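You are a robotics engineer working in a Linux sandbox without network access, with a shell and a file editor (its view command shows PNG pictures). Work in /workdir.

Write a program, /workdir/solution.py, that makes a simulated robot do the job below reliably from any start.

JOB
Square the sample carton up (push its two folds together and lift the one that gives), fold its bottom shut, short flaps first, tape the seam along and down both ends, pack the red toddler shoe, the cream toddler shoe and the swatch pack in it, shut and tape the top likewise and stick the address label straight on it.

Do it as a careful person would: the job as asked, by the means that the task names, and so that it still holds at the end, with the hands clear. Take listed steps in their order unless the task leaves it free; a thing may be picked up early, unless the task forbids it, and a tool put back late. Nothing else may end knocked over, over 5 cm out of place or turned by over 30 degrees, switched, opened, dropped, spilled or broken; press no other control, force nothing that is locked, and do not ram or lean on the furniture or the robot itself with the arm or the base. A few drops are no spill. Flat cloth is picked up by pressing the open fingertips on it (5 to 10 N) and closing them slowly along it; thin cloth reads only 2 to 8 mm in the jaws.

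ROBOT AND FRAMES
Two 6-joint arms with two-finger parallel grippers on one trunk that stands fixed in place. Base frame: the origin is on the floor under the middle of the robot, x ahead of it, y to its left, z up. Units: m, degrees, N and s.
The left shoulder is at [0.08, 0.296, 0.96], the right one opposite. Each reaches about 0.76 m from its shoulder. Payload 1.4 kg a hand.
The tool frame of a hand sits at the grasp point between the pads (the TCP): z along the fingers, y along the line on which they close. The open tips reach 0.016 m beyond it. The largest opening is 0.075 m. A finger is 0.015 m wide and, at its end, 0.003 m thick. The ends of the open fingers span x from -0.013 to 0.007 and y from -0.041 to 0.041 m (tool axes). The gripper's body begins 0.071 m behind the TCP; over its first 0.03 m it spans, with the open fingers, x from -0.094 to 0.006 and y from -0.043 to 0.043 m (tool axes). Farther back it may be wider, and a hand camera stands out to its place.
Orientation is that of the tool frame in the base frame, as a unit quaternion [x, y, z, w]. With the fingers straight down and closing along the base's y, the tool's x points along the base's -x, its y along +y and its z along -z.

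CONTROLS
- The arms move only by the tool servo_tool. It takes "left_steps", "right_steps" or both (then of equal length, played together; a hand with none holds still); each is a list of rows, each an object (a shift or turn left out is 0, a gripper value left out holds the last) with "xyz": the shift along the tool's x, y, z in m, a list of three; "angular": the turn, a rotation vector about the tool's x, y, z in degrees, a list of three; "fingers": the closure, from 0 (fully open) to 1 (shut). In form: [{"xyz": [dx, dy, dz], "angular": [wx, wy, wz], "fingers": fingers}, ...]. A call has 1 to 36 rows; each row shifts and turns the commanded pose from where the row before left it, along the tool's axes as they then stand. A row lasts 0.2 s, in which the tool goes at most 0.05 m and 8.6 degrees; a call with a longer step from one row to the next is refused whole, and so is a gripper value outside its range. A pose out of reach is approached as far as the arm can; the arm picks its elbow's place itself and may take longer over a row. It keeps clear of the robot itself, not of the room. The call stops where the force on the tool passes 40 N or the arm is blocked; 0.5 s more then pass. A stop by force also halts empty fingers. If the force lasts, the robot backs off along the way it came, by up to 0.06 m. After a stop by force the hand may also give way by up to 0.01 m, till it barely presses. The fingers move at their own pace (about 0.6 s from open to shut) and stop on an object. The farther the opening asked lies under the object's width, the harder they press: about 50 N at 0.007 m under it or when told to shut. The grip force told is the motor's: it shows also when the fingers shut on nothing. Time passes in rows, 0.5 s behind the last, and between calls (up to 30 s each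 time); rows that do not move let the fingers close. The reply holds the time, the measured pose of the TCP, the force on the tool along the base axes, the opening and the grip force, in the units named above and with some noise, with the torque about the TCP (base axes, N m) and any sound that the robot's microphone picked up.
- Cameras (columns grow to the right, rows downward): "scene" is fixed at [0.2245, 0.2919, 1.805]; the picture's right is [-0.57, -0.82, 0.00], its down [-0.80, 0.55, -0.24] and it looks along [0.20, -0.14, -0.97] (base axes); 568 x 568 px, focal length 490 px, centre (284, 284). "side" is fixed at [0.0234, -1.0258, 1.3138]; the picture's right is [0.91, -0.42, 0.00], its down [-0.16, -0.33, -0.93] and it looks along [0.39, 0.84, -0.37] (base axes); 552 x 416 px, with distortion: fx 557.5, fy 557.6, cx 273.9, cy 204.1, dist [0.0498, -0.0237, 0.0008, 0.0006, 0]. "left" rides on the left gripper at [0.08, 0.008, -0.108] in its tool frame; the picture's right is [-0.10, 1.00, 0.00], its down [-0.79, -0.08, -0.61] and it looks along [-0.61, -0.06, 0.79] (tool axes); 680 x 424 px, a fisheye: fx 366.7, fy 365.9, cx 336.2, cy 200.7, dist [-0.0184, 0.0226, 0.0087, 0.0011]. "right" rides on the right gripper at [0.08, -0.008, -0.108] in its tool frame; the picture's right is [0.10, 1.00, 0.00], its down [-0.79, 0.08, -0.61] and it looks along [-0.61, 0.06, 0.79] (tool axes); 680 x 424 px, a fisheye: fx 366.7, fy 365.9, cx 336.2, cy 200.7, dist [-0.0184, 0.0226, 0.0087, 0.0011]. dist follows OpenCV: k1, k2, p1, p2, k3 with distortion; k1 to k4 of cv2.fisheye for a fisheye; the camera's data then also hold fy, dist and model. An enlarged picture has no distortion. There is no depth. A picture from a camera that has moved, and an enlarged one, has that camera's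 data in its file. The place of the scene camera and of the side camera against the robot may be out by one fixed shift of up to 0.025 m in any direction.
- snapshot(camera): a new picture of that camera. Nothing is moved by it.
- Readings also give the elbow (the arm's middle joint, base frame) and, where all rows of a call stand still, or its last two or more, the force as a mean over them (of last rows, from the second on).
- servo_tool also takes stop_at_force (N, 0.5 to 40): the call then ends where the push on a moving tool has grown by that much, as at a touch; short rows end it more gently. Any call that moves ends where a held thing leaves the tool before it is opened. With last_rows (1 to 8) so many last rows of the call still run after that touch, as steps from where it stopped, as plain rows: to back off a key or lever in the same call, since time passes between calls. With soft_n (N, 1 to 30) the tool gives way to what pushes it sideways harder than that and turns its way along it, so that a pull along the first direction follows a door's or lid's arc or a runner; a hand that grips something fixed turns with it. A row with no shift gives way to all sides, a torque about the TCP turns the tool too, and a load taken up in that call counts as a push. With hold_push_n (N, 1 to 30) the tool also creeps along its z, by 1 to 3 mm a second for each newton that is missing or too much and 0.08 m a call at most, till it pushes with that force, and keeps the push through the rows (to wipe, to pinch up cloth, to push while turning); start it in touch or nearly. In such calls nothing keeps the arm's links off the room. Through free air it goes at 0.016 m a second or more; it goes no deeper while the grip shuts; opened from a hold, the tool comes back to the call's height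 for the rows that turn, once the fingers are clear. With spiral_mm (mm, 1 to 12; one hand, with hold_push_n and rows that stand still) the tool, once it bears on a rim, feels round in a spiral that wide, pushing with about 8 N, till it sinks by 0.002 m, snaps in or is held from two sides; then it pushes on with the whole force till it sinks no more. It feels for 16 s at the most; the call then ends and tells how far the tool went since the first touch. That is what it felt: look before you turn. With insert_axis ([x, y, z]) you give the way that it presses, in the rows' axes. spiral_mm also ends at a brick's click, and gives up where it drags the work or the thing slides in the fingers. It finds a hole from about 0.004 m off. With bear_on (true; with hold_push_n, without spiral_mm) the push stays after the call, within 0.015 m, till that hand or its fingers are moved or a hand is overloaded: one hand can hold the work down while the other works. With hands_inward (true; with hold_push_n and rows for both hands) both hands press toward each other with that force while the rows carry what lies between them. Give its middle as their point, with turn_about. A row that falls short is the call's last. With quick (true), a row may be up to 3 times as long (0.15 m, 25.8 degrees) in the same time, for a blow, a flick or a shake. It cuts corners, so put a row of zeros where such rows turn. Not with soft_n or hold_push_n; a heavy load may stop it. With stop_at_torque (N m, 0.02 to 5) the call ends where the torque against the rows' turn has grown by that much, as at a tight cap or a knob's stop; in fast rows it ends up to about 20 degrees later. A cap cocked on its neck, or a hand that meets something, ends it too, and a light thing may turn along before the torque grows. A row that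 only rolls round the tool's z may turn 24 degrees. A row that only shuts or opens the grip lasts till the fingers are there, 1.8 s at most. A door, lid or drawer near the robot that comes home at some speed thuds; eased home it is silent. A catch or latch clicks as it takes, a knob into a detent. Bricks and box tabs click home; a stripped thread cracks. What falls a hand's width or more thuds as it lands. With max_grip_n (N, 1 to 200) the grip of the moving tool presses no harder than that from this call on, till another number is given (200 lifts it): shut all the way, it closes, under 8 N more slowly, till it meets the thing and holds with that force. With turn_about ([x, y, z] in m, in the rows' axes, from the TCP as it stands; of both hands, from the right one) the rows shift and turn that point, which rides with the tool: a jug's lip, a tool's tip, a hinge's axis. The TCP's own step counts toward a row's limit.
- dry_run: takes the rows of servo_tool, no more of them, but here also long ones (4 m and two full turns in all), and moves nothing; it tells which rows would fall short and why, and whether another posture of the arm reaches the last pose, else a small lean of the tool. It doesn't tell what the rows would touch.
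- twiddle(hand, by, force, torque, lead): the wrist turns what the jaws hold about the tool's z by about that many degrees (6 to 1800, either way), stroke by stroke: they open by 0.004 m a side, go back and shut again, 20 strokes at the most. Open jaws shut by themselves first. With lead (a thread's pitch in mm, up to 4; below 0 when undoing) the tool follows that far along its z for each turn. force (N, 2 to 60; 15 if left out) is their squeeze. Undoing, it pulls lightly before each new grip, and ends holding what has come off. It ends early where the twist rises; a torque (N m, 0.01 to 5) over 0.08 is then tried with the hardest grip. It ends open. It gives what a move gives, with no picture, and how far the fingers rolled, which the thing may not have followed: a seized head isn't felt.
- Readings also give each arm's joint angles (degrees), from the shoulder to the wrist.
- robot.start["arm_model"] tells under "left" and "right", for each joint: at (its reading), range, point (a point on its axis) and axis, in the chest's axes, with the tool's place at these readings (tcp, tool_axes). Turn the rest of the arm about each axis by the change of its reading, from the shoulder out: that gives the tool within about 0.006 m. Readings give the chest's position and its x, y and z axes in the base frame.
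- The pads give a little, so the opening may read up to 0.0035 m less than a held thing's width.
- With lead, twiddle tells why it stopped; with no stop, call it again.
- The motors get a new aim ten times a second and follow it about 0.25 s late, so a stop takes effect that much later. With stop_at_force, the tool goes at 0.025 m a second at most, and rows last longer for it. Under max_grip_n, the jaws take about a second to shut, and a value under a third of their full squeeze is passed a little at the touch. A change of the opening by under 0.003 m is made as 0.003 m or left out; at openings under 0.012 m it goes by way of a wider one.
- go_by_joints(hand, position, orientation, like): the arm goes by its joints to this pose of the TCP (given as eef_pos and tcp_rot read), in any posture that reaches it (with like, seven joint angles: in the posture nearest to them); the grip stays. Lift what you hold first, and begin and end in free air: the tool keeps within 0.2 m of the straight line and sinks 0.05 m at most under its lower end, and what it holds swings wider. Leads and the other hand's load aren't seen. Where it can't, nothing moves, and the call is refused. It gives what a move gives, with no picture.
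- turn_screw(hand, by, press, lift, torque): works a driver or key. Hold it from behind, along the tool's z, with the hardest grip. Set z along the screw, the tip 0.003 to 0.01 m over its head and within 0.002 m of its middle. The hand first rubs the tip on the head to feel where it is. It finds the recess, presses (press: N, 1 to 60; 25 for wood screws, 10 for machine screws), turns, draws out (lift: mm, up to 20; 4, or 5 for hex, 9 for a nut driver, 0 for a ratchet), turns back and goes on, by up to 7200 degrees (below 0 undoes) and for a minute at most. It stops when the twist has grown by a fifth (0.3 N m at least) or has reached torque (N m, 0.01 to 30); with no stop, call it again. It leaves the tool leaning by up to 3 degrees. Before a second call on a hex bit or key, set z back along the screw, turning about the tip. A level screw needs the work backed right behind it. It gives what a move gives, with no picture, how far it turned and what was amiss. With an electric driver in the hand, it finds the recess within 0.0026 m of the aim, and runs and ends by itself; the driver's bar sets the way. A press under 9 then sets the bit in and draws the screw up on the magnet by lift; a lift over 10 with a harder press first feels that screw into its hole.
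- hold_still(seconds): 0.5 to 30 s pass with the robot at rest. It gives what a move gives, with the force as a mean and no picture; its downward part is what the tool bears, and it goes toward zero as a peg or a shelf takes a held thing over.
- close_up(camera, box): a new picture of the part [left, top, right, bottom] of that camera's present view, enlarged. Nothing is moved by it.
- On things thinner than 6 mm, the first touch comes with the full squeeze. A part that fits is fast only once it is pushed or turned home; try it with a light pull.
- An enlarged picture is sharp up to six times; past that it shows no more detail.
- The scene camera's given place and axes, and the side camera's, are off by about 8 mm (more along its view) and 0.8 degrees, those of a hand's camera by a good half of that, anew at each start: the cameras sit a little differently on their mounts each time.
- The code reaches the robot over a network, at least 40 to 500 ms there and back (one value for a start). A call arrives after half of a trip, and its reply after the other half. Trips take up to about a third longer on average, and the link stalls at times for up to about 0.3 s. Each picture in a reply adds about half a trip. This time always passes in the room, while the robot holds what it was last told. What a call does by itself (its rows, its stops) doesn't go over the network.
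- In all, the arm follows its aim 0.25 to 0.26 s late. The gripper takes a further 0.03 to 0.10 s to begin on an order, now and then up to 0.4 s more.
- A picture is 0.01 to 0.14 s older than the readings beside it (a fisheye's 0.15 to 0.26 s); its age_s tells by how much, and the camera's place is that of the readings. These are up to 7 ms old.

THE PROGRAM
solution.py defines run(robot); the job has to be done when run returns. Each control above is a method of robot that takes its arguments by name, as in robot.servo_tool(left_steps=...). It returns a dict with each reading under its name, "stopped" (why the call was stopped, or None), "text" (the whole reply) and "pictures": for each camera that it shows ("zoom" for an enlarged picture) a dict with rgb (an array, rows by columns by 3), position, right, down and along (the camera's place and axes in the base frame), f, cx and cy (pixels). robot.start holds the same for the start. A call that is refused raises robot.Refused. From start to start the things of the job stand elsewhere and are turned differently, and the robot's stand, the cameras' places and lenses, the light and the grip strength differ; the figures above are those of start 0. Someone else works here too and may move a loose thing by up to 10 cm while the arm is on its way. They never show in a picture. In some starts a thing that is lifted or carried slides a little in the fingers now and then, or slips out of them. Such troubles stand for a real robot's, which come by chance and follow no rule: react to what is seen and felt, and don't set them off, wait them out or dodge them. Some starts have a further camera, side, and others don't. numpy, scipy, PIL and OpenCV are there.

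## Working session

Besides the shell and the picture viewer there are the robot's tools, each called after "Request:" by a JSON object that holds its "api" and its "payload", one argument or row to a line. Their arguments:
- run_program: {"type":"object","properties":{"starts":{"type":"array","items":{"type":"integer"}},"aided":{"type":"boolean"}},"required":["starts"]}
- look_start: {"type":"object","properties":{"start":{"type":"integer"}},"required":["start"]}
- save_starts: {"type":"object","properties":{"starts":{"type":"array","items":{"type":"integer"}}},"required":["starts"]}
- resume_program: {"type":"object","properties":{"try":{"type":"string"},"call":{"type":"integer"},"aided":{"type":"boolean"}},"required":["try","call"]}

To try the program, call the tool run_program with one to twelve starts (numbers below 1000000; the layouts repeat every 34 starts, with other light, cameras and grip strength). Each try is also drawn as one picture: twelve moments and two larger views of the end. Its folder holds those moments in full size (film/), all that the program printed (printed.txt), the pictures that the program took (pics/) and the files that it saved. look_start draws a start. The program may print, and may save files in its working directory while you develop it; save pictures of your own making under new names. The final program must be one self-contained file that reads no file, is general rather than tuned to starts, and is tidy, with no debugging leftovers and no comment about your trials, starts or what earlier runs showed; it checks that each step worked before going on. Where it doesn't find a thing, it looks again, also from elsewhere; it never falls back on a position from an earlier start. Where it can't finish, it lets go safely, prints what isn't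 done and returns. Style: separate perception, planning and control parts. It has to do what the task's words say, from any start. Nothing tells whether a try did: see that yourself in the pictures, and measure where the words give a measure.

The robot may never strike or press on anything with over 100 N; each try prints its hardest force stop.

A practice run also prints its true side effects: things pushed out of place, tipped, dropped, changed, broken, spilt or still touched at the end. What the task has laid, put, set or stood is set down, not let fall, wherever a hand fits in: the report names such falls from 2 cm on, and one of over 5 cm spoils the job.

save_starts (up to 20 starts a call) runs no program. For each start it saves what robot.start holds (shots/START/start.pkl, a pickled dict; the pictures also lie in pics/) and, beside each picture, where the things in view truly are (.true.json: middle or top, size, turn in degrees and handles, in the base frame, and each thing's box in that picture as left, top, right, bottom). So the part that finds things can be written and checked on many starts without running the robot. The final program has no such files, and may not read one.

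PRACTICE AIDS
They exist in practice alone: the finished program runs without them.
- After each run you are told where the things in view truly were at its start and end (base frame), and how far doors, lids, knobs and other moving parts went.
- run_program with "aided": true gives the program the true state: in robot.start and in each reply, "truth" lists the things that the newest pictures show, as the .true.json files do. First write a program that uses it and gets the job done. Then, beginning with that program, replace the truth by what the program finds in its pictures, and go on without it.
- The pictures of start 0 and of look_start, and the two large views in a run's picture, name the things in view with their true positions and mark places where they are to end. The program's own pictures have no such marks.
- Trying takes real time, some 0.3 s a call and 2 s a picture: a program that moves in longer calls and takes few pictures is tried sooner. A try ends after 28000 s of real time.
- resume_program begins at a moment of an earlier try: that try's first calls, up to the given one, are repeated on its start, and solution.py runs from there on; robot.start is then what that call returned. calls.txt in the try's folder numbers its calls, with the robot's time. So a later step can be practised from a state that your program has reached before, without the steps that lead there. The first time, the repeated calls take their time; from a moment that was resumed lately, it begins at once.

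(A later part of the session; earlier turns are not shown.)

```bash
cd /workdir && cat src/d_control.py; cat dev/h.py
```

```text
# ======================================================================================================
# CONTROL
# ======================================================================================================

JOINT_FRICTION = np.array([0.33, 0.9, 0.85, 0.85, 0.8, 0.85])
JOINT_STIFFNESS = np.radians([80, 80, 80, 10, 10, 10.0])
ROWS_PER_CALL, ROW_SHIFT, ROW_TURN = 36, 0.049, 8.5
SLIGHT_LACK = 0.022


class Blocked(Trouble):
    """A move ended before its last row."""


class Arms:
    """Drives the soft arms: each command leads its aim by what joint friction, pushes and loads take away."""

    def __init__(self, robot):
        self.robot = robot
        self.reading = robot.start
        self.heard = ''
        self.error = {hand: (np.zeros(6), ZERO) for hand in SIDE}
        self.command, self.doubt, self.sense, self.aim = {}, {}, {}, {}
        for hand in SIDE:
            self.aim[hand] = Aim(ZERO, EYE, self.opening(hand))
            self._restart(hand)

    def read_pose(self, hand):
        return np.array(self.reading[hand + '_eef_pos']), Rotation.from_quat(self.reading[hand + '_tcp_rot']).as_matrix()

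    def pose(self, hand):
        """Pose of the tool, with the measured error of the readings taken out."""
        offsets, shift = self.error[hand]
        tcp, axes, _, _ = forward(hand, self.joints(hand) + offsets)
        return tcp + shift, axes

    def point(self, hand):
        """Where the aimed point of the tool has got to."""
        tcp, axes = self.pose(hand)
        return tcp + axes @ self.aim[hand].at

    def lag(self, hand):
        return self.aim[hand].point - self.point(hand)

    def joints(self, hand):
        return np.delete(self.reading[hand + '_joint angles'], 2)

    def true_joints(self, hand):
        """The joint angles with which a flawless arm would have the tool's pose."""
        return inverse(hand, *self.pose(hand))[0]

    def correct(self, error):
        """Takes up each arm's measured joint offsets and shift."""
        self.error = error
        for hand in SIDE:
            tcp, axes = self.pose(hand)
            self.aim[hand] = Aim(tcp, axes, self.aim[hand].opening, at=ZERO)

    def opening(self, hand):
        return self.reading[hand + '_grip_width']

    def wait(self, seconds):
        self.reading = self.robot.hold_still(seconds=seconds)

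    def grip(self, hand, opening, force=200):
        self.aim[hand] = replace(self.aim[hand], opening=opening)
        self.reading = self.robot.servo_tool(**{hand + '_steps': [{'fingers': 1 - opening / FULL_OPENING}]}, max_grip_n=force)

    def settle(self, *hands):
        """Takes out what free hands still lack of their aims."""
        for _ in range(2):
            late = [hand for hand in hands if np.linalg.norm(self.lag(hand)) > 0.0025]
            for hand in late:
                self.doubt[hand] += 3
            if late:
                self.move({hand: [self.aim[hand]] for hand in late})

    def where(self, hand):
        """The aim at which the hand would rest where it is."""
        return replace(self.aim[hand], point=self.point(hand), axes=self.pose(hand)[1], push=ZERO)

    def work(self, paths, step=0.012, swing=5):
        """Moves hands that are in touch with something."""
        self.move(paths, step, swing, free=False)

    def move(self, paths, step=0.03, swing=7, free=True):
        """Takes the hands through their lists of aims in step with each other."""
        self.heard = ''
        for _ in range(4):
            paths = self._play(self._sample(paths, step, swing), free)
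            if not paths:
                return
        raise Blocked('the fingers keep catching')

    def _play(self, fine, free):
        """Gives the aims that remain if the robot stops because open fingers have lost touch with the work."""
        leads = {hand: self._lead(hand, aims, free) for hand, aims in fine.items()}
        poses = {hand: list(zip(*forward(hand, lead[0])[:2], [aim.opening for aim in fine[hand]])) for hand, lead in leads.items()}
        goals = [dict(zip(poses, together)) for together in zip(*poses.values())]
        done = 0
        while done <= len(goals):
            rows = list(itertools.islice(self._rows(goals + goals[-1:], done), ROWS_PER_CALL))
            played, lost = self._send([row for _, row in rows])
            done = (math.floor if played == ROWS_PER_CALL else math.ceil)(rows[played - 1][0])
            if lost and not fine.get(lost, [self.aim[lost]])[-1].opening:
                raise Blocked('what the fingers held has left them')
            if lost:
                return {hand: aims[min(done, len(aims)) - 1:] for hand, aims in fine.items()}
        for hand, (commands, expected, sense) in leads.items():
            self.aim[hand], self.sense[hand] = fine[hand][-1], sense
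            self.doubt[hand] += 0.25
            if free and np.allclose(self.command[hand][0], poses[hand][-1][0]):
                trust = self.doubt[hand] / (self.doubt[hand] + 1)
                self.doubt[hand] *= 1 - trust
                self.command[hand] = forward(hand, commands[-1] + trust * np.clip(self.joints(hand) - expected, -2.5, 2.5))[:2]
        return None

    def _rows(self, goals, first):
        """Poses no more than a row apart, each with the number of goals that are reached by then."""
        last = dict(self.command)
        for index in range(first, len(goals)):
            legs = {hand: (*last[hand][:2], *pose) for hand, pose in goals[index].items()}
            count = math.ceil(max(max(np.linalg.norm(p1 - p0) / ROW_SHIFT, angle_between(r0, r1) / ROW_TURN, 1)
                                  for p0, r0, p1, r1, _ in legs.values()))
            for share in np.arange(1, count + 1) / count:
                yield index + share, {hand: (p0 + (p1 - p0) * share, slerp(r0, r1, share), opening)
                                      for hand, (p0, r0, p1, r1, opening) in legs.items()}
            last = goals[index]

    def _send(self, rows):
        """One call. Tells how many rows were played, for a row that falls short is the last, and which hand lost its hold."""
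        before, steps = [self.command] + rows, {hand + '_steps': [] for hand in rows[0]}
        for last, row in zip(before, rows):
            for hand, (tcp, axes, opening) in row.items():
                back = last[hand][1].T
                steps[hand + '_steps'].append({'xyz': (back @ (tcp - last[hand][0])).tolist(), 'angular': rotvec(back @ axes).tolist(),
                                               'fingers': float(np.clip(1 - opening / FULL_OPENING, 0, 1))})
        self.reading = self.robot.servo_tool(**steps)
        text, reason = self.reading['text'], self.reading['stopped']
        self.heard += ' '.join(line for line in text.splitlines() if 'heard' in line)
        if reason:
            for hand in SIDE:
                self._restart(hand)
            lost = re.search(r'row (\d+) \((left|right) hand\): the held thing left', reason)
            if not lost:
                raise Blocked(reason)
            return int(lost[1]), lost[2]
        short = re.findall(r'(left|right) hand out of reach.*?row (\d+).*?short by ([\d.]+) m', text)
        played = min([int(row) for _, row, _ in short] + [len(rows)])
        self.command = {**self.command, **{hand: pose[:2] for hand, pose in rows[played - 1].items()}}
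        for hand, _, lack in short:
            (p0, r0), (p1, r1) = before[played - 1][hand][:2], self.command[hand]
            back = min((float(lack) + 1e-4) / (np.linalg.norm(p1 - p0) + 1e-4), 1)
            self.command[hand], self.doubt[hand] = (p1 + (p0 - p1) * back, slerp(r1, r0, back)), 9.0
        if any(float(lack) > SLIGHT_LACK for _, _, lack in short):
            self.aim = {hand: self.where(hand) for hand in SIDE}
            raise Blocked('the aim is out of reach')
        return played, None

    def _restart(self, hand):
        """Takes up the place where the hand stands as its command."""
        self.command[hand], self.doubt[hand], self.sense[hand] = self.read_pose(hand), 9.0, np.zeros(6)
        self.aim[hand] = self.where(hand)

    def _sample(self, paths, step, swing):
        fine = {hand: [self.aim[hand]] for hand in paths}
        for index in range(max(len(path) for path in paths.values())):
            legs = {hand: (fine[hand][-1], path[min(index, len(path) - 1)]) for hand, path in paths.items()}
            count = max(max(np.linalg.norm(goal.tcp - start.tcp) / step, angle_between(start.axes, goal.axes) / swing,
                            np.linalg.norm(goal.push - start.push) / 4, abs(goal.weight - start.weight) / 0.5, 1)
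                        for start, goal in legs.values())
            count = math.ceil(count - 1e-3)
            for hand, (start, goal) in legs.items():
                fine[hand] += [start.toward(goal, (row + 1) / count) for row in range(count)]
        return fine

    def _lead(self, hand, aims, free):
        """Joint commands for the aims, where the joints should then end, and which way each last turned."""
        offsets, shift = self.error[hand]
        wanted = inverse(hand, np.array([aim.tcp - shift for aim in aims]), np.array([aim.axes for aim in aims]))[0] - offsets
        wanted = wanted.clip(JOINT_LOW + 1, JOINT_HIGH - 1)
        expected, sense, commands = self.joints(hand) if free else wanted[0], self.sense[hand], []
        for index, aim in enumerate(aims):
            change = wanted[max(index, 1)] - expected
            moving = np.abs(change) > (0.12 if free else 0.03)
            sense = np.where(moving, np.sign(change), sense)
            if index:
                expected = np.where(moving, wanted[index], expected)
            lift = UP * aim.weight
            wrench = np.r_[aim.push + lift, np.cross(aim.axes @ aim.at, aim.push) + np.cross(aim.axes @ aim.weight_at, lift)]
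            give = jacobian(hand, wanted[index]).T @ wrench / JOINT_STIFFNESS if wrench.any() else 0
            commands.append(np.clip(expected + JOINT_FRICTION * sense + give, JOINT_LOW + 0.3, JOINT_HIGH - 0.3))
        return np.array(commands), expected, sense

# ---------------- dev harness ----------------
import sys as _sys, pickle as _pk, time as _time, traceback as _tb, os as _os
np.set_printoptions(precision=3, suppress=True, linewidth=200)
_logf = None
_print = print
def _p(*a):
    _print(*a, file=_logf, flush=True)
def _print2(*a):
    _p('!!', *a); _print(*a)
class _Rec:
    def __init__(s, robot, calls):
        s._r = robot; s.Refused = robot.Refused; s._f = open('log.pkl', 'wb'); s.calls = calls; s.start = robot.start; s.T = {}; s.fresh = set(); s.npic = 0; s.time = 0
        s._note(robot.start); _pk.dump(('start', {'call': calls}, s._code(robot.start)), s._f)
    def _note(s, r):
        s.time = r.get('time', s.time); s.fresh = set()
        for t in r.get('truth') or []:
            n = t['name']
            if n == 'toddler shoe': n = 'red shoe' if t['size'][2] < 0.0445 else 'cream shoe'
            n = n.replace('sample carton ', ''); s.T[n] = t; s.fresh.add(n)
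    @staticmethod
    def _code(r): return {**r, 'pictures': {k: {**p, 'rgb': cv2.imencode('.png', np.asarray(p['rgb'], np.uint8))[1]} for k, p in r.get('pictures', {}).items()}}
    def __getattr__(s, name):
        def call(**kw):
            r = getattr(s._r, name)(**kw); s.calls += 1; s._note(r); _pk.dump((name, kw, s._code(r)), s._f); s._f.flush()
            if r.get('pictures'): _p('   pic', s.calls, name, kw['camera'])
            return r
        return call
def _true_carton(T, fresh):
    th = [abs(o - T[k]['now']) for k, o in (('right wall', 0), ('left wall', 0), ('back wall', 180)) if k in fresh]
    def fit(t):
        c, s = cos_sin(t); u = np.array([c, 0, s]); n = np.array([-s, 0, c]); A = []; B = []
        mid = {'front': np.zeros(3), 'left': np.array([-.12, 0, .0018]) + .085 * u + .0018 * n, 'right': np.array([.12, 0, .0018]) + .085 * u - .0018 * n, 'back': .17 * u + [0, 0, .0036]}
        for k, m in mid.items():
            if k + ' wall' in fresh: A.append(m); B.append(T[k + ' wall']['centre'])
            for e, sg in (('bottom', -1), ('top', 1)):
                if f'{k} {e} flap' in fresh: A.append(m + LEFTWARD * sg * (.0505 if k in ('front', 'back') else .0468)); B.append(T[f'{k} {e} flap']['pivot'])
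        if len(A) < 3 or np.linalg.svd(np.array(A) - np.mean(A, 0))[1][1] < .02: return None
        A = np.array(A); B = np.array(B); R, e = Rotation.align_vectors(B - B.mean(0), A - A.mean(0)); R = R.as_matrix()
        return e, B.mean(0) + R @ (.085 * u + [0, 0, .0018] - A.mean(0)), R, t
    return fit(th[0] if th else 90)
def _mm(v): return '[' + ' '.join('%d' % round(x * 1000) for x in v) + ']'
def _state(r):
    c = _true_carton(r.T, r.fresh); g = lambda k: '%d' % r.T[k]['now'] if k in r.fresh else '-'
    return ('c%s h%d t%d w%d ' % (_mm(c[1]), heading_of(c[2][:, 0]), math.degrees(math.asin(np.clip(c[2][2, 1], -1, 1))), c[3]) if c else '') + ' '.join(e[0] + ':' + ','.join(g(f'{k} {e} flap') for k in ('left', 'right', 'front', 'back')) for e in ('bottom', 'top'))
_TRUE = {'gun': ('red tape gun', Gun, 0, 360), 'label': ('address label', Label, -90, 360), 'red shoe': ('red shoe', Shoe, 0, 180), 'cream shoe': ('cream shoe', Shoe, 0, 180), 'swatch pack': ('swatch pack', Swatch, 0, 180)}
def _held(r, job):
    k = job.held and _TRUE[job.held.name][0]
    if k not in r.fresh: return ''
    tcp, R = job.arms.pose(job.held.hand); t = r.T[k]
    return 'H%s' % _mm((t['centre'] - tcp) @ R) + (' y%d t%d' % (t['yaw'], t['tilt']) if job.held.name != 'gun' else '')
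def _hook(r, job):
    G = globals(); move = Arms.move
    def move2(self, paths, *a, **k):
        f = _sys._getframe(1); tag = []
        while f and len(tag) < 3:
            if isinstance(f.f_locals.get('self'), Job) or f.f_code.co_name == 'settle': tag.append(f.f_code.co_name)
            ph = f.f_locals.get('phases') or getattr(f.f_locals.get('stroke'), 'phases', None)
            if isinstance(ph, dict):
                tag += [n.upper() for n, p in ph.items() if p is paths or n == f.f_locals.get('name')]; break
            f = f.f_back
        try: move(self, paths, *a, **k)
        finally:
            _p('%3d %4ds %-24s' % (r.calls, r.time, '.'.join(tag)), ' '.join('%s%s%s' % (h[0], _mm(self.lag(h)), 'f%d' % np.linalg.norm(self.aim[h].push) if self.aim[h].push.any() else '') for h in paths), _state(r), _held(r, job), ' '.join(w for w in self.heard.replace(',', ' ').split() if w.isalpha()))
    Arms.move = move2
    grip = Arms.grip
    def grip2(self, hand, opening, *a):
        if SHOTS and not opening: r.snapshot(camera=hand)
        if SHOTS and opening and job.held: r.snapshot(camera=hand)
        grip(self, hand, opening, *a); tcp, R = self.pose(hand)
        n = min((n for n in r.T if n in [v[0] for v in _TRUE.values()]), key=lambda n: np.linalg.norm(tcp - r.T[n]['centre']), default=None)
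        _p('%3d grip %s %.3f -> %.4f' % (r.calls, hand, opening, self.opening(hand)), n and (n, n in r.fresh, 'in tool', _mm((r.T[n]['centre'] - tcp) @ R), 'at', _mm(r.T[n]['centre']), r.T[n]['yaw'], r.T[n]['tilt']))
    Arms.grip = grip2
    def diff(tag, f, t, per):
        bad = f is None or t is not None and (np.linalg.norm((f.centre - t.centre)[:2]) > .014 or abs(wrap(f.heading - t.heading, per)) > 8)
        _p('   SEE', tag, 'NONE' if f is None else '%s %.1f' % (_mm(f.centre[:2]), f.heading), 'err %s %.1f' % (_mm((f.centre - t.centre)[:2]), wrap(f.heading - t.heading, per)) if f and t else '', 'shear %.0f' % f.shear if getattr(f, 'shear', 0) else '', 'BAD' * bool(bad and f))
        return bad
    li = Look.__init__; seef = open('see.pkl', 'wb')
    def li2(self, view, white, balls=()): li(self, view, white, balls); self.args = white, balls, r.calls
    Look.__init__ = li2
    def rec(name, look, args, f, t):
        d = lambda o: o and (type(o).__name__, vars(o))
        _pk.dump((name, look.view.origin, look.view.axes, *look.args, [d(a) for a in args], d(f), d(t)), seef); seef.flush()
    def finder(name, fn):
        def find(look):
            f = fn(look); k, C, o, per = _TRUE[name]; t = C(np.array(r.T[k]['centre']), r.T[k]['yaw'] + o) if k in r.T else None
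            rec(name, look, (), f, t)
            if t and not f and not (look.view.shows(look.view.project(t.centre)) and look.at(look.hidden, [t.centre])[0] < .5): return f
            return t if diff(name, f, t, per) and HELP and t else f
        return find
    for n in FINDERS: FINDERS[n] = finder(n, FINDERS[n])
    fc = G['find_carton']
    def fc2(look, e, *a, **k):
        t0 = _time.process_time(); f = fc(look, e, *a, **k); c = _true_carton(r.T, r.fresh)
        a = (e, *a); e = f or e; t = c and replace(e, centre=c[1], heading=e.heading + wrap(heading_of(c[2][:, 0]) - e.heading, 180))
        rec('carton', look, a, f, t); free = look.hidden[look.view.silhouette(e.boxes())].mean() < .05
        return t if diff('carton %.1fs' % (_time.process_time() - t0), f, t, 180) and HELP and t and (f or free) else f
    G['find_carton'] = fc2
    fl = G['find_label_over_carton']; ib = G['is_background']
    def fl2(look, e):
        f = fl(look, e); k = r.T['address label']; t = Label(np.array(k['centre']), k['yaw'] - 90); rec('label over', look, (e,), f, t)
        diff('label over %s z%d t%d' % (_mm((t.centre - job.carton.centre) @ job.carton.axes)[:-4], (t.centre - e.centre)[2] * 1000, k['tilt'] - e.slope), f, t, 180); return f
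    G['find_label_over_carton'] = fl2
    def ib2(views):
        a, b = (cv2.getRectSubPix(v.rgb, (15, 9), v.project(p).tolist()).mean((0, 1)) + 4 for v, p in views); _p('   BG', views[0][0].project(views[0][1]).round(), (b / a).round(2)); return ib(views)
    G['is_background'] = ib2
    take = Job.lift
    def take2(self, *a):
        take(self, *a)
        if SHOTS: r.snapshot(camera=self.held.hand)
    Job.lift = take2
    ready = Job.ready
    def ready2(self, plan):
        s = ready(self, plan); _p('   PLAN strain %.2f' % s.strain); return s
    Job.ready = ready2
    fr = G['find_route']
    def fr2(*a):
        t0 = _time.process_time(); w = fr(*a)
        if w[1] > .002: _p('   ROUTE', a[0], 'fails by %.3f %.1fs' % (w[1], _time.process_time() - t0))
        return w
    G['find_route'] = fr2
    solve = Calibration.solve
    def solve2(self):
        a = solve(self); c = _true_carton(r.T, r.fresh); _p('   CAL %.2f' % a, _mm(self.scene_error[0]), {h: (o.round(1), _mm(s)) for h, (o, s) in self.arm_error.items()}, c and _mm((self.flat.centre - c[1])[:2])); return a
    Calibration.solve = solve2
_CLASSES = {c.__name__: c for c in (Arms, Eyes, Bench, Aim, View, Carton, FlatCarton, Gun, OverturnedGun, Shoe, Swatch, Label, Hold, Placed, Box, Job, Look, Held)}
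def _blank_job():
    G = globals(); A, E = Arms, Eyes; G['Arms'] = G['Eyes'] = lambda r: None
    j = Job(None); G['Arms'], G['Eyes'] = A, E; return j
def run(robot):
    global _logf
    _logf = open('trace.txt', 'w'); r = _Rec(robot, int(RES[1]) if RES else 0); first = 0
    class P(_pk.Pickler):
        def persistent_id(s, o): return 'robot' if o is r else o.__name__ if isinstance(o, type) and _CLASSES.get(o.__name__) is o else None
    class U(_pk.Unpickler):
        def persistent_load(s, i): return r if i == 'robot' else _CLASSES[i]
    if RES: first, job, r.T = U(open(f'/workdir/runs/{RES[0]}/ck{RES[1]}.pkl', 'rb')).load()
    else: job = Job(r)
    for k in ('carton', 'station'):
        c = getattr(job, k)
        if isinstance(c, Carton) and len(c.upper) == 2: setattr(job, k, replace(c, upper=c.upper + c.upper[1:], lower=c.lower + c.lower[1:]))
    for k, v in vars(Job(r) if not RES else _blank_job()).items(): vars(job).setdefault(k, v)
    globals()['TRIES'] = TRIES if RETRY else 1; globals()['print'] = _print2; _hook(r, job); t0 = _time.time()
    for i, (name, step) in list(enumerate(job.steps()))[first:STOP]:
        job.arms.reading = {k: v for k, v in job.arms.reading.items() if k != 'pictures'}; job.eyes.scene.rgb = job.eyes.scene.rgb[..., :0]
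        P(open(f'ck{r.calls}.pkl', 'wb')).dump((i, job, r.T)); _p(f'=== {i} {name} (call {r.calls}, real {_time.time() - t0:.0f}s)')
        try: step()
        except Exception as e:
            _p(_tb.format_exc()[-900:] if not isinstance(e, Trouble) else 'TROUBLE %s' % e); print('FAILED', i, name, repr(e)[:200]); r.snapshot(camera='scene'); return
    print('done', r.time)
```

```bash
cd /workdir && cat src/a_geometry.py
```

```text
"""Erects, packs, tapes and labels the sample carton with two soft arms.

Parts: GEOMETRY (frames, arm and work models), PERCEPTION (what the pictures show),
PLANNING (hand paths and their rating), CONTROL (driving the arms) and JOB (the steps and their checks).
Lengths are in m, angles in degrees, forces in N.
"""
import copy
import itertools
import math
import re
from contextlib import suppress
from dataclasses import dataclass, field, replace
from functools import partial

import cv2
import numpy as np
from scipy.ndimage import map_coordinates
from scipy.optimize import least_squares
from scipy.spatial.transform import Rotation

# ======================================================================================================
# GEOMETRY
# ======================================================================================================

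ZERO = np.zeros(3)
EYE = np.eye(3)
AHEAD, LEFTWARD, UP = EYE
TABLE = 0.74


class Trouble(Exception):
    """A step did not work out."""


def unit(vector):
    vector = np.asarray(vector, float)
    return vector / np.linalg.norm(vector)


def cos_sin(degrees):
    return math.cos(math.radians(degrees)), math.sin(math.radians(degrees))


def wrap(degrees, period=360):
    return (degrees + period / 2) % period - period / 2


def heading_of(vector):
    return math.degrees(math.atan2(vector[1], vector[0]))


def at_height(point, z):
    return np.array([point[0], point[1], z])


def turn(axis, degrees):
    """Rotation matrix about an axis, or a stack of them for an array of angles."""
    x, y, z = unit(axis)
    cross = np.array([[0, -z, y], [z, 0, -x], [-y, x, 0]])
    angle = np.radians(degrees)[..., None, None]
    return EYE + np.sin(angle) * cross + (1 - np.cos(angle)) * (cross @ cross)


def yaw(degrees):
    c, s = cos_sin(degrees)
    return np.array([[c, -s, 0], [s, c, 0], [0, 0, 1]])


def rotvec(matrix):
    return np.degrees(Rotation.from_matrix(matrix).as_rotvec())


def from_rotvec(degrees):
    return Rotation.from_rotvec(np.radians(degrees)).as_matrix()


def angle_between(first, second):
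    return math.degrees(math.acos(np.clip((np.sum(first * second) - 1) / 2, -1, 1)))


def slerp(first, second, share):
    return first @ from_rotvec(rotvec(first.T @ second) * share)


def tool_axes(z, x=None, y=None):
    """Tool orientation with the fingers along z and its x or y axis as near as can be to the one given."""
    z = unit(z)
    x = unit(np.cross(y, z)) if x is None else unit(x - z * np.dot(x, z))
    return np.column_stack([x, np.cross(z, x), z])


@dataclass
class Box:
    centre: np.ndarray
    axes: np.ndarray
    half: tuple

    def distance(self, points):
        """Signed distance of points from the box."""
        beyond = np.abs((points - self.centre) @ self.axes) - self.half
        return np.linalg.norm(beyond.clip(0), axis=-1) + beyond.max(-1).clip(None, 0)

    def corners(self):
        signs = np.array(list(itertools.product((-1, 1), repeat=3)))
        return self.centre + (signs * self.half) @ self.axes.T


# --- The arms ---

SIDE = {'left': 1, 'right': -1}
JOINT_LOW = np.array([-148, -88, 2, -88, 2, -118.0])
JOINT_HIGH = np.array([173, 118, 175, 88, 178, 118.0])
SHOULDER_OFFSET, UPPER_ARM, FOREARM, FOREARM_CRANK, WRIST_LINK = 0.02, 0.264, 0.25224, 13.76, 0.0739
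WRIST_TO_TCP = np.array([0.0441, 0, 0.1664])
TIPS = np.array([0, 0, 0.016])
FULL_OPENING = 0.075


def arm_base(hand):
    return np.array([0.06, 0.3 * SIDE[hand], 0.96])


def forward(hand, joints):
    """TCP, tool axes, elbow and end of the forearm for one or many sets of joint angles."""
    side = SIDE[hand]
    q = np.moveaxis(np.asarray(joints, float), -1, 0)
    swing = turn(UP, -side * q[0])
    out = swing[..., 0]

    def link(pitch):
        pitch = np.radians(pitch)[..., None]
        return out * np.sin(pitch) + UP * np.cos(pitch)

    elbow = arm_base(hand) + out * SHOULDER_OFFSET + UPPER_ARM * link(q[1])
    forearm_end = elbow + FOREARM * link(q[1] + q[2] - FOREARM_CRANK)
    pitch = q[1] + q[2] + q[3]
    axes = swing @ turn(LEFTWARD, pitch) @ turn(AHEAD, side * (90 - q[4])) @ turn(UP, -side * q[5])
    return forearm_end + WRIST_LINK * link(pitch) + axes @ WRIST_TO_TCP, axes, elbow, forearm_end


def inverse(hand, tcp, axes):
    """Joint angles for one or many tool poses, and how many degrees they keep from the arm's limits."""
    side = SIDE[hand]
    wrist = tcp - axes @ WRIST_TO_TCP - arm_base(hand)
    swing = np.degrees(np.arctan2(wrist[..., 1], wrist[..., 0]))
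    local = turn(UP, -swing) @ axes
    x, z = local[..., 0], local[..., 2]
    pitch = (np.arctan2(z[..., 0], z[..., 2]) + np.pi / 4) % (2 * np.pi) - np.pi / 4
    unrolled = np.stack([np.cos(pitch), 0 * pitch, -np.sin(pitch)], -1)
    roll = np.arctan2((x * np.cross(z, unrolled)).sum(-1), (x * unrolled).sum(-1))
    out = np.hypot(wrist[..., 0], wrist[..., 1]) - SHOULDER_OFFSET - WRIST_LINK * np.sin(pitch)
    rise = wrist[..., 2] - WRIST_LINK * np.cos(pitch)
    reach = np.hypot(out, rise)
    bend = np.arccos(np.clip((reach ** 2 - UPPER_ARM ** 2 - FOREARM ** 2) / (2 * UPPER_ARM * FOREARM), -1, 0.998))
    shoulder = np.arctan2(out, rise) - np.arctan2(FOREARM * np.sin(bend), UPPER_ARM + FOREARM * np.cos(bend))
    elbow = bend + math.radians(FOREARM_CRANK)
    sideways = np.pi / 2 + side * np.arcsin(np.clip(z[..., 1], -1, 1))
    joints = np.degrees(np.stack([0 * roll, shoulder, elbow, pitch - shoulder - elbow, sideways, -side * roll], -1))
    joints[..., 0] = -side * swing
    slack = np.minimum(joints - JOINT_LOW, JOINT_HIGH - joints).min(-1)
    return joints, np.minimum(slack, (UPPER_ARM + FOREARM - 0.003 - reach) * 800)


def jacobian(hand, joints):
    """Motion of the tool (m and rad, base axes) for each radian of each joint."""
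    tcp, axes, _, _ = forward(hand, joints + np.vstack([np.zeros(6), np.eye(6) * 0.01]))
    return np.vstack([(tcp[1:] - tcp[0]).T, np.radians(rotvec(axes[1:] @ axes[0].T)).T]) / math.radians(0.01)


@dataclass(frozen=True)
class Aim:
    """Brings the tool's point `at` to `point`, pushing there and bearing a weight that acts at `weight_at`."""
    point: np.ndarray
    axes: np.ndarray
    opening: float = 0.0
    push: np.ndarray = field(default_factory=ZERO.copy)
    at: np.ndarray = field(default_factory=TIPS.copy)
    weight: float = 0.0
    weight_at: np.ndarray = field(default_factory=ZERO.copy)

    @property
    def tcp(self):
        return self.point - self.axes @ self.at

    def shifted(self, by, **changes):
        return replace(self, point=self.point + by, **changes)

    def carried(self, old, new):
        """The same aim at work that has gone from one place to another."""
        turned = yaw(new.heading - old.heading)
        return replace(self, point=at_height(new.centre + turned @ (self.point - old.centre), self.point[2]),
                       axes=turned @ self.axes, push=turned @ self.push)

    def toward(self, goal, share):
        start = self.tcp + self.axes @ goal.at
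        return replace(goal, point=start + (goal.point - start) * share, axes=slerp(self.axes, goal.axes, share),
                       push=self.push + (goal.push - self.push) * share,
                       weight=self.weight + (goal.weight - self.weight) * share)


# --- The carton ---

LENGTH, WIDTH, HEIGHT, FLAP, BOARD = 0.24, 0.17, 0.101, 0.0855, 0.0036
OPEN, SPRUNG, SHUT = (0, 0, 0), (90, 50, 50), (90, 90, 90)


@dataclass(frozen=True)
class Placed:
    """Something that stands on the table; `along` is its long side."""
    centre: np.ndarray
    heading: float

    @property
    def axes(self):
        return yaw(self.heading)

    @property
    def along(self):
        return self.axes[:, 0]

    @property
    def across(self):
        return self.axes[:, 1]

    def spot(self, along, across, z):
        return at_height(self.centre + self.along * along + self.across * across, z)

    def moved(self, dx, dy, turned=0):
        return replace(self, centre=self.centre + (dx, dy, 0), heading=self.heading + turned)

    def block(self, along, across, low, high):
        """The box that spans these ranges in the thing's own axes, with heights over the table."""
        return Box(self.spot(sum(along) / 2, sum(across) / 2, TABLE + (low + high) / 2), self.axes,
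                   ((along[1] - along[0]) / 2, (across[1] - across[0]) / 2, (high - low) / 2))


class FlatCarton(Placed):
    """The carton before it is squared up; `along` runs from the fold that stays down to the one that gives."""
    HALF = (LENGTH + WIDTH) / 2

    def boxes(self):
        panels = []
        for size, along, height, slope, deep in ((LENGTH, -WIDTH, 0.002, 0, 0.137), (WIDTH, LENGTH, 0.005, 2, 0.133),
                                                 (WIDTH, -LENGTH, 0.009, 2, 0.133), (LENGTH, WIDTH, 0.012, 0, 0.137)):
            centre, axes = self.spot(along / 2, 0, TABLE + height), self.axes @ turn(LEFTWARD, -slope)
            panels += [Box(centre, axes, (size / 2, deep - FLAP, BOARD / 2)), Box(centre, axes, (size / 2 - 0.003, deep, BOARD / 2))]
        return panels


@dataclass(frozen=True)
class Carton(Placed):
    """The squared carton; `along` runs from the left hand's end to the right hand's.

    `upper` and `lower` hold the angles of the (short, near, far) flaps; while the carton lies, `upper` is its near end.
    """
    upper: tuple = OPEN
    lower: tuple = OPEN
    lying: bool = False
    shear: float = 0.0

    @property
    def middle(self):
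        if self.lying:
            return at_height(self.centre, TABLE + WIDTH / 2 * cos_sin(self.shear)[0] + BOARD)
        return at_height(self.centre, TABLE + HEIGHT / 2 + (FLAP if self.lower == OPEN else BOARD / 2))

    @property
    def balance_point(self):
        """The empty carton's centre of weight, which lies toward its open end."""
        return self.middle + (-self.across if self.lying else UP) * 0.013 * ((self.upper == OPEN) - (self.lower == OPEN))

    @property
    def rim(self):
        """Height of the upper long flaps' creases."""
        return self.middle[2] + HEIGHT / 2

    @property
    def top(self):
        return self.rim + BOARD / 2

    def tipped(self):
        """The carton after a quarter turn in which its near side goes up."""
        if self.lying:
            return replace(self, lying=False)
        return replace(self, lying=True, upper=self.lower, lower=self.upper, shear=0.0)

    def flattened(self):
        """The lying carton as it would be if it fell flat."""
        return FlatCarton(self.spot(WIDTH / 2 * (1 + cos_sin(self.shear)[1]), 0, TABLE), self.heading)

    def on_flap(self, outward, angle, radius, gap=0.0):
        """A point over an upper flap, given the way that its wall faces, and the direction that folds the flap."""
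        short = abs(outward @ self.along) > 0.5
        c, s = cos_sin(angle)
        crease = at_height(self.centre + outward * (LENGTH if short else WIDTH) / 2, self.rim - BOARD * short)
        folding = -UP * s - outward * c
        return crease + (UP * c - outward * s) * radius - folding * gap, folding

    def hollow(self):
        """The room between the walls and the open flaps."""
        return self.block((-LENGTH / 2, LENGTH / 2), (-WIDTH / 2, WIDTH / 2), 0, self.rim + FLAP - TABLE)

    def surround(self):
        """Thick walls round the hollow, which no part of a hand can straddle."""
        hollow = self.hollow()
        return [replace(hollow, centre=hollow.centre + sign * way) for sign in (1, -1) for way in (self.along * LENGTH, self.across * WIDTH)]

    def boxes(self):
        side, tube = (UP, -self.across) if self.lying else (self.across, UP)
        side = turn(tube, self.shear) @ side
        panels = []
        for kind, run, size, offset in ((0, side, WIDTH, self.along * (LENGTH + BOARD) / 2),
                                        (1, self.along, LENGTH, side * (WIDTH + BOARD) / 2)):
            crease = HEIGHT / 2 - BOARD * (1 - kind)
            for sign in (1, -1):
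                wall = self.middle + sign * offset
                inward = np.cross(tube, run) * (sign if kind == 0 else -sign)
                panels.append(Box(wall, np.column_stack([run, tube, inward]), (size / 2, crease, BOARD / 2)))
                for end, angles in ((tube, self.upper), (-tube, self.lower)):
                    c, s = cos_sin(angles[kind * (1 + (sign > 0))])
                    out = end * c + inward * s
                    panels.append(Box(wall + end * crease + out * FLAP / 2, np.column_stack([run, out, inward * c - end * s]),
                                      (size / 2 - 0.003, FLAP / 2, BOARD / 2)))
        return panels


# --- The other things ---

class Gun(Placed):
    """The tape gun lying on its side, head first; the points below are taken from its middle."""
    MID_HEIGHT, GRIPPED, SQUEEZE = 0.029, (0.015, 0.028), 200
    HANDLE, ROLL, ROLLER = np.array([[-0.0868, -0.0175, 0], [0.026, 0.007, 0], [0.141, -0.050, 0]])
    ROLL_RADIUS, ROLLER_RADIUS = 0.0555, 0.012
    WEIGHT, WEIGHT_AT = 5.4, np.array([0.02, 0, 0])

    @property
    def middle(self):
        return at_height(self.centre, TABLE + self.MID_HEIGHT)

    def handle(self):
        return [Box(self.middle + self.axes @ self.HANDLE, self.axes, (0.0615, 0.0095, 0.014))]

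    def boxes(self):
        roll = [Box(self.middle + self.axes @ self.ROLL, yaw(angle), (self.ROLL_RADIUS, 0.023, self.MID_HEIGHT))
                for angle in (0, 45, 90, 135)]
        return self.handle() + roll + [self.block((0.08, 0.154), (-0.063, 0.0), 0, 0.058)]


class OverturnedGun(Gun):
    """The tape gun lying on its other side."""

    @property
    def axes(self):
        return yaw(self.heading) @ turn(AHEAD, 180)


class Shoe(Placed):
    """`along` points to the toe, off whose dome the jaws would slide; GRIPS is where they hold (least, liked, most)."""
    SIZE, GRIPPED, SQUEEZE, GRIPS = (0.141, 0.05, 0.045), (0.026, 0.048), 25, (-0.024, -0.012, -0.003)

    def boxes(self):
        length, width, height = self.SIZE
        return [self.block((-length / 2, length / 2), (-width / 2, width / 2), 0, height)]


class Swatch(Shoe):
    SIZE, GRIPPED, GRIPS = (0.075, 0.046, 0.025), (0.034, 0.056), (-0.018, 0, 0.018)


@dataclass(frozen=True)
class Label(Placed):
    """The label; `along` points to the end that stands out of its feeder, and rises by `slope` while it hangs from that end."""
    HALF, GRIPPED, SQUEEZE = (0.057, 0.038), (-0.001, 0.002), 200
    FEEDER_HEIGHT, DROOP = 0.075, 15
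    slope: float = 0.0

    def sheet(self):
        return [Box(self.centre, self.axes @ turn(LEFTWARD, -self.slope), (*self.HALF, 0.0002))]

    def boxes(self):
        return self.sheet() + [self.block((-0.086, 0.034), (-0.06, 0.06), 0, self.FEEDER_HEIGHT)]
```

```bash
cd /workdir && grep -n "^def \|^class " src/c_planning.py src/b_perception.py
```

```text
src/c_planning.py:25:def arm_balls(hand, joints, opening, load=NO_BALLS):
src/c_planning.py:40:def balls_at(hand, aims):
src/c_planning.py:45:def gap_to_boxes(balls, boxes):
src/c_planning.py:49:def gap_between(first, second):
src/c_planning.py:54:def gap_to_robot_and_table(balls):
src/c_planning.py:61:class Bench:
src/c_planning.py:83:class Stroke:
src/c_planning.py:128:def tune(build, place, bench, movable=False, but=(), **ranges):
src/c_planning.py:151:def cheapest(strokes):
src/c_planning.py:155:def best_place(plan, carton, bench):
src/c_planning.py:167:def find_route(hand, start, goal, opening, load, boxes, other):
src/c_planning.py:203:def aim_of(hand, joints, like):
src/c_planning.py:208:def aside(hand, swing):
src/c_planning.py:213:def hand_axes(place, hand, pitch=0.0, lean=0.0, roll=0.0):
src/c_planning.py:219:def both(aim, *keys, hands=tuple(SIDE)):
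src/c_planning.py:223:def of_hand(hand, left, right):
src/c_planning.py:229:def line_of_sight(distance):
src/c_planning.py:233:def plan_peek(spot, bench, work):
src/c_planning.py:244:def plan_sight(flat, bench, pitch, lean, roll):
src/c_planning.py:261:def plan_drag(flat, bench, goal):
src/c_planning.py:282:def plan_square(flat, bench, movable=False):
src/c_planning.py:344:def plan_stand(carton, bench, goal):
src/c_planning.py:379:def plan_tip(carton, bench, goal, movable=False):
src/c_planning.py:408:def plan_shift(carton, bench, goal):
src/c_planning.py:450:def plan_bend(carton, bench):
src/c_planning.py:468:def plan_short_flaps(carton, bench, bend, backing=None, movable=False):
src/c_planning.py:491:def long_flap_aim(carton, hand, pitch, lean, along, angle, force, gap=0.006, radius=0.065):
src/c_planning.py:498:def plan_long_flaps(carton, bench, movable=False):
src/c_planning.py:516:def astride_aim(carton, hand, lean, along, angle, press=0.0, hold=0.0, gap=0.0, back=0.0):
src/c_planning.py:531:def plan_straddle(carton, bench, movable=False):
src/c_planning.py:574:class Hold:
src/c_planning.py:599:def gun_aim(tilt, point, axes, of=ZERO, borne=1.0, **more):
src/c_planning.py:604:def gun_phases(gun, tilt):
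src/c_planning.py:611:def plan_right_gun(gun, bench, work, home):
src/c_planning.py:641:def tape_phases(carton, tilt, top_angle, leg_angle, lean, along):
src/c_planning.py:671:def plan_tape(carton, bench, movable=False):
src/c_planning.py:685:def plan_pack(carton, bench, name, spot, movable=False):
src/c_planning.py:723:def plan_label(carton, bench, bite, movable=False):
src/b_perception.py:9:class View:
src/b_perception.py:54:def edge_points(boxes, count=10):
src/b_perception.py:62:def disc(radius):
src/b_perception.py:66:def morph(mask, operation, radius):
src/b_perception.py:70:def blobs(mask):
src/b_perception.py:77:def filled(mask):
src/b_perception.py:82:def hull(mask):
src/b_perception.py:87:def signed_distance(mask):
src/b_perception.py:92:def sample(image, pixels):
src/b_perception.py:96:def outline_of(view, boxes):
src/b_perception.py:103:def table_white(view):
src/b_perception.py:116:class Look:
src/b_perception.py:178:def nudged(thing, x):
src/b_perception.py:183:def in_reach(place):
src/b_perception.py:187:def find_flat_carton(look):
src/b_perception.py:202:def find_carton(look, *states, least=0.62, most_hidden=0.25):
src/b_perception.py:243:def top_agrees(look, carton):
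src/b_perception.py:256:def taped(look, carton, z):
src/b_perception.py:266:def flap_angle(look, carton, outward, most):
src/b_perception.py:281:def find_gun(look):
src/b_perception.py:295:def heel_share(look, shoe, mask):
src/b_perception.py:299:def as_shoe(look, mask, insole=None):
src/b_perception.py:310:def find_red_shoe(look):
src/b_perception.py:320:def find_cream_shoe(look):
src/b_perception.py:336:def find_swatch(look):
src/b_perception.py:347:def find_label_on_feeder(look):
src/b_perception.py:368:def find_label_over_carton(look, expected):
src/b_perception.py:375:def is_background(views):
src/b_perception.py:382:def find_table_edge(look):
src/b_perception.py:391:def find_fingertips(looks, camera):
src/b_perception.py:406:class Calibration:
src/b_perception.py:474:class Eyes:
```

```bash
cd /workdir && sed -n 1,226p src/c_planning.py
```

```text
# ======================================================================================================
# PLANNING
# ======================================================================================================

# --- Room for the arms ---

FINGER_BALLS = np.array([(x, side * y, z, radius) for x, y, z, radius in (
    (-0.003, 0, 0.008, 0.005), (0, 0.002, -0.02, 0.006), (-0.035, 0.003, -0.02, 0.006),
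    (-0.002, 0.008, -0.055, 0.01), (-0.065, 0.008, -0.055, 0.01)) for side in (1, -1)])
HAND_BALLS = np.array([(x, y, -0.087, 0.016) for x in (-0.08, -0.044, -0.008) for y in (-0.029, 0.029)]
                      + [(-0.044, 0, -0.13, 0.033), (-0.044, 0, -0.17, 0.04), (0.04, 0, -0.122, 0.012), (0.092, 0, -0.124, 0.024)])
LINK_RADII = (0.038, 0.048, 0.042, 0.04, 0.044, 0.075, 0.05, 0.05, 0.045, 0.042, 0.042)
NO_BALLS = np.zeros((0, 4))
TRUNK = Box(np.array([0, 0, 0.66]), EYE, (0.165, 0.435, 0.205))
MAST = Box(np.array([-0.06, 0, 1.3]), EYE, (0.056, 0.056, 0.5))
ROUND_TRUNK = replace(TRUNK, half=(0.185, 0.45, 0.225))
SHOULDERS = np.array([(0.08, 0.3 * side, z, 0.064) for side in (1, -1) for z in (0.88, 0.92, 0.96)])
UNSEEN_THINGS = Box(np.array([0.55, 0, TABLE]), EYE, (0.35, 0.7, 0.08))
WORK_DEPTH = 0.42
JOINT_MARGIN, CLEARANCE = 7, 0.014
FINGERS_DOWN = np.array([[0, -1, 0], [-1, 0, 0], [0, 0, -1.0]])


def arm_balls(hand, joints, opening, load=NO_BALLS):
    """Balls (x, y, z, radius) round an arm, from its fingertips to its shoulder, and round what it holds."""
    tcp, axes, elbow, forearm_end = forward(hand, joints)
    local = np.vstack([FINGER_BALLS, HAND_BALLS, load])
    spread = np.r_[np.resize((0.5, -0.5), len(FINGER_BALLS)), np.zeros(len(local) - len(FINGER_BALLS))][:, None] * LEFTWARD
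    tool = tcp[..., None, :] + (local[:, :3] + np.asarray(opening)[..., None, None] * spread) @ np.swapaxes(axes, -1, -2)
    wrist, swing = tcp - axes @ WRIST_TO_TCP, turn(UP, -SIDE[hand] * np.asarray(joints)[..., 0])[..., 1]
    links = [wrist + np.cross(wrist - forearm_end, swing) * 0.73]
    links += [elbow + (forearm_end - elbow) * share + np.cross(forearm_end - elbow, swing) * bulge
              for share, bulge in ((1, 0), (0.8, 0.03), (0.6, 0.06), (0.4, 0.07), (0.19, 0.11), (0, 0))]
    links += [elbow + (arm_base(hand) - elbow) * share for share in (0.25, 0.5, 0.75, 1)]
    centres = np.concatenate([tool, np.stack(links, -2)], -2)
    return np.concatenate([centres, np.broadcast_to(np.r_[local[:, 3], LINK_RADII], centres.shape[:-1])[..., None]], -1)


def balls_at(hand, aims):
    joints, _ = inverse(hand, np.array([aim.tcp for aim in aims]), np.array([aim.axes for aim in aims]))
    return arm_balls(hand, joints, [aim.opening for aim in aims])


def gap_to_boxes(balls, boxes):
    return np.min([(box.distance(balls[..., :3]) - balls[..., 3]).min(-1) for box in boxes] + [np.ones(balls.shape[:-2])], axis=0)


def gap_between(first, second):
    apart = np.linalg.norm(first[..., :, None, :3] - second[..., None, :, :3], axis=-1)
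    return (apart - first[..., :, None, 3] - second[..., None, :, 3]).min((-1, -2), initial=1)


def gap_to_robot_and_table(balls):
    outer = balls[..., len(FINGER_BALLS):-9, :]
    return np.min([(outer[..., 2] - outer[..., 3]).min(-1) - TABLE, gap_to_boxes(balls[..., :-9, :], [TRUNK]), gap_to_boxes(balls, [MAST]),
                   gap_between(balls[..., :-8, :], SHOULDERS), gap_between(balls[..., :-9, :], balls[..., -4:, :]) - 0.015], axis=0)


@dataclass
class Bench:
    """What stands on the table, and the table's front edge as (slope, offset)."""
    edge: tuple
    things: dict

    def boxes(self, *but):
        slope, offset = self.edge
        back = Placed(np.array([offset, 0, TABLE]), -heading_of((1, slope))).block((WORK_DEPTH, 1), (-0.3, 0.1), 0, 0.15)
        return [back] + [box for name, thing in self.things.items() if name not in but for box in thing.boxes()]

    def room_for(self, carton):
        """How far the carton keeps from the other things, and its footing from the table's edge."""
        flat = isinstance(carton, FlatCarton)
        length, width = (carton.HALF, HEIGHT / 2) if flat else (LENGTH / 2, HEIGHT / 2 if carton.lying else WIDTH / 2)
        footing = carton.block((-length, length), (-width, width), 0, 0).corners()
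        width += FLAP * (flat or carton.lying)
        outline = edge_points([carton.block((-length, length), (-width, width), 0.02, 0.02)])
        beyond = footing[:, 0] - np.polyval(self.edge, footing[:, 1])
        return [beyond.min(), min(box.distance(outline).min() for box in self.boxes()) + (0.006 if flat else -0.01)]


@dataclass
class Stroke:
    """The phases of a piece of work, each with the hands' paths.

    All of a hand but its first `bare` balls keeps off the boxes of the `work`, with a margin that is smaller by `snug`.
    """
    phases: dict
    work: list = ()
    bare: int = len(FINGER_BALLS)
    snug: float = 0.0
    load: np.ndarray = field(default_factory=NO_BALLS.copy)
    gaps: list = ()
    result: object = None
    place: object = None
    strain: float = 0.0
    cost: float = 0.0

    @property
    def sound(self):
        return self.strain < 0.8

    def tracks(self):
        """Each hand's aims through all phases, in step."""
        tracks = {hand: [] for paths in self.phases.values() for hand in paths}
        for paths in self.phases.values():
            count = max(len(path) for path in paths.values())
            for hand, track in tracks.items():
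                path = paths.get(hand) or track[-1:] or next(later[hand][:1] for later in self.phases.values() if hand in later)
                track += path + path[-1:] * (count - len(path))
        return tracks

    def strains(self, boxes):
        """For each aim and each limit: 0 while the margin is kept, 1 at the limit."""
        slacks, gaps, arms = [], [self.gaps], []
        for hand, track in self.tracks().items():
            joints, slack = inverse(hand, np.array([aim.tcp for aim in track]), np.array([aim.axes for aim in track]))
            balls = arm_balls(hand, joints, [aim.opening for aim in track], self.load if hand == 'left' else NO_BALLS)
            own = np.concatenate([balls[:, :len(FINGER_BALLS) + len(HAND_BALLS)], balls[:, -len(LINK_RADII):]], axis=1)
            slacks.append(slack)
            gaps += [gap_to_boxes(own, boxes), gap_to_boxes(own[:, self.bare:], self.work) + self.snug, gap_to_robot_and_table(own)]
            arms.append(balls)
        if len(arms) == 2:
            gaps.append(gap_between(*arms) - 0.004)
        return np.concatenate([1 - np.concatenate(slacks) / JOINT_MARGIN, 1 - np.concatenate(gaps) / CLEARANCE]).clip(0)


def tune(build, place, bench, movable=False, but=(), **ranges):
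    """The stroke build(place, **values) that best keeps its margins.

    Each range is (low, liked, high) or (low, liked, high, weight). With `movable`, the place is sought too.
    """
    if movable:
        ranges.update(dx=(-0.15, 0, 0.15), dy=(-0.15, 0, 0.15), turned=(-50, 0, 50))
    low, liked, high, weight = np.array([(*span, 1)[:4] for span in ranges.values()], float).T
    boxes = bench.boxes(*but)

    def stroke_for(x):
        values = dict(zip(ranges, low + x * (high - low)))
        spot = place.moved(values.pop('dx'), values.pop('dy'), values.pop('turned')) if movable else place
        stroke = build(spot, **values)
        return replace(stroke, place=spot, gaps=[*stroke.gaps, *(bench.room_for(spot) if movable else ())])

    start = np.clip((liked - low) / (high - low), 0.005, 0.995)
    best = least_squares(lambda x: np.r_[stroke_for(x).strains(boxes), weight * (x - start)], start,
                         bounds=(0, 1), max_nfev=22, ftol=0.01, xtol=0.002)
    stroke = stroke_for(best.x)
    return replace(stroke, strain=stroke.strains(boxes).max(), cost=best.cost)


def cheapest(strokes):
    return min(strokes, key=lambda stroke: stroke.cost)


def best_place(plan, carton, bench):
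    """Where the carton should stand for a plan and can be brought to, with the stroke that goes with it."""
    def rated(heading):
        stroke = plan(carton.moved(0, 0, wrap(heading - carton.heading)), bench, movable=True)
        way = np.r_[(stroke.place.centre - carton.centre)[:2], stroke.place.heading - carton.heading]
        rooms = np.array([bench.room_for(carton.moved(*way * share))[1] for share in np.linspace(0, 1, 7)])
        squeeze = max(min(rooms[0], CLEARANCE) - rooms.min(), 0) / CLEARANCE
        return replace(stroke, cost=stroke.cost + np.sum((way / (0.3, 0.3, 70)) ** 2) + 3 * squeeze ** 2)

    return cheapest(map(rated, (np.clip(carton.heading, -100, -80), -115, -62)))


def find_route(hand, start, goal, opening, load, boxes, other):
    """A way in joint angles that keeps off the boxes and the other arm's balls, and by how much it fails to."""
    shares = np.linspace(0, 1, 31)
    blend = np.array([np.interp(shares, (0, 1 / 3, 2 / 3, 1), row) for row in np.eye(4)]).T
    reach = np.array([1, 1, 0.8, 0.6, 0.5, 0.4])

    def gaps(joints):
        balls = arm_balls(hand, joints, opening, load)
        return np.min([gap_to_boxes(balls[..., :-4, :], boxes), gap_between(balls, other), gap_to_robot_and_table(balls),
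                       balls[..., 0, 2] - TABLE, np.linalg.norm((balls[..., -10, :3] - arm_base(hand))[..., :2], axis=-1) - 0.08], axis=0)

    ends = gaps(np.array([start, goal])) - 0.002

    def rate(knots):
        ways = blend @ knots
        away = [np.linalg.norm((ways - end) * reach, axis=-1) for end in (start, goal)]
        found, tcps = gaps(ways), forward(hand, ways)[0]
        lack = (np.minimum(np.minimum(ends[0] + away[0] / 1500, ends[1] + away[1] / 1500), 0.025) - found).clip(0)
        length = np.linalg.norm(np.diff(knots, axis=1) * reach, axis=(1, 2)) + 200 * np.linalg.norm(np.diff(tcps, axis=1), axis=-1).sum(-1)
        return (lack * (1000 + 3e5 * lack)).sum(-1) + length, lack.max(-1), (min(0.004, *ends) - found.min(-1)).clip(0)

    random = np.random.default_rng(0)
    straight = np.linspace(start, goal, 4)
    tcps, axes, _, _ = forward(hand, straight)
    tries = np.repeat(straight[None], 7, axis=0)
    tries[1:, 1:3] = [inverse(hand, np.linspace(tcps[0], tcps[3], 4) + UP * lift, axes)[0][1:3] for lift in np.linspace(0, 0.2, 6)]
    for spread in (12, 25, 40, 12, 40, 25, 12, 6, 25, 12, 6, 3, 0):
        tries[1:, 1:3] = tries[1:, 1:3].clip(JOINT_LOW + (30, 50, 5, 5, 5, 5), JOINT_HIGH - (60, 5, 5, 5, 5, 5))
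        costs, lacks, fails = rate(tries)
        best = costs.argmin()
        if lacks[best] < 0.004 and len(tries) == 7 or not spread:
            return blend @ tries[best], fails[best]
        tries = straight + (tries[best] - straight) * np.r_[1, random.uniform(0.6, 1.1, 29)][:, None, None]
        tries[1:, 1:3] += spread * (random.normal(size=(29, 1, 6)) + random.normal(size=(29, 2, 6)) / 2) * random.uniform(size=(29, 1, 6))


def aim_of(hand, joints, like):
    tcp, axes, _, _ = forward(hand, joints)
    return replace(like, point=tcp + axes @ like.at, axes=axes)


def aside(hand, swing):
    """The hand drawn back beside its shoulder, swung outward by so much."""
    return aim_of(hand, np.array([-swing, -8, 100, 76, 90, -40]), Aim(ZERO, EYE))


def hand_axes(place, hand, pitch=0.0, lean=0.0, roll=0.0):
    """Fingers down at the work: pitched away from the robot, the hand leant to its own side, its camera rolled outward."""
    side = SIDE[hand]
    return place.axes @ turn(AHEAD, pitch) @ turn(LEFTWARD, -side * lean) @ yaw(-side * roll) @ FINGERS_DOWN


def both(aim, *keys, hands=tuple(SIDE)):
    return {hand: [aim(hand, *key) for key in keys] for hand in hands}


def of_hand(hand, left, right):
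    return left if hand == 'left' else right
```

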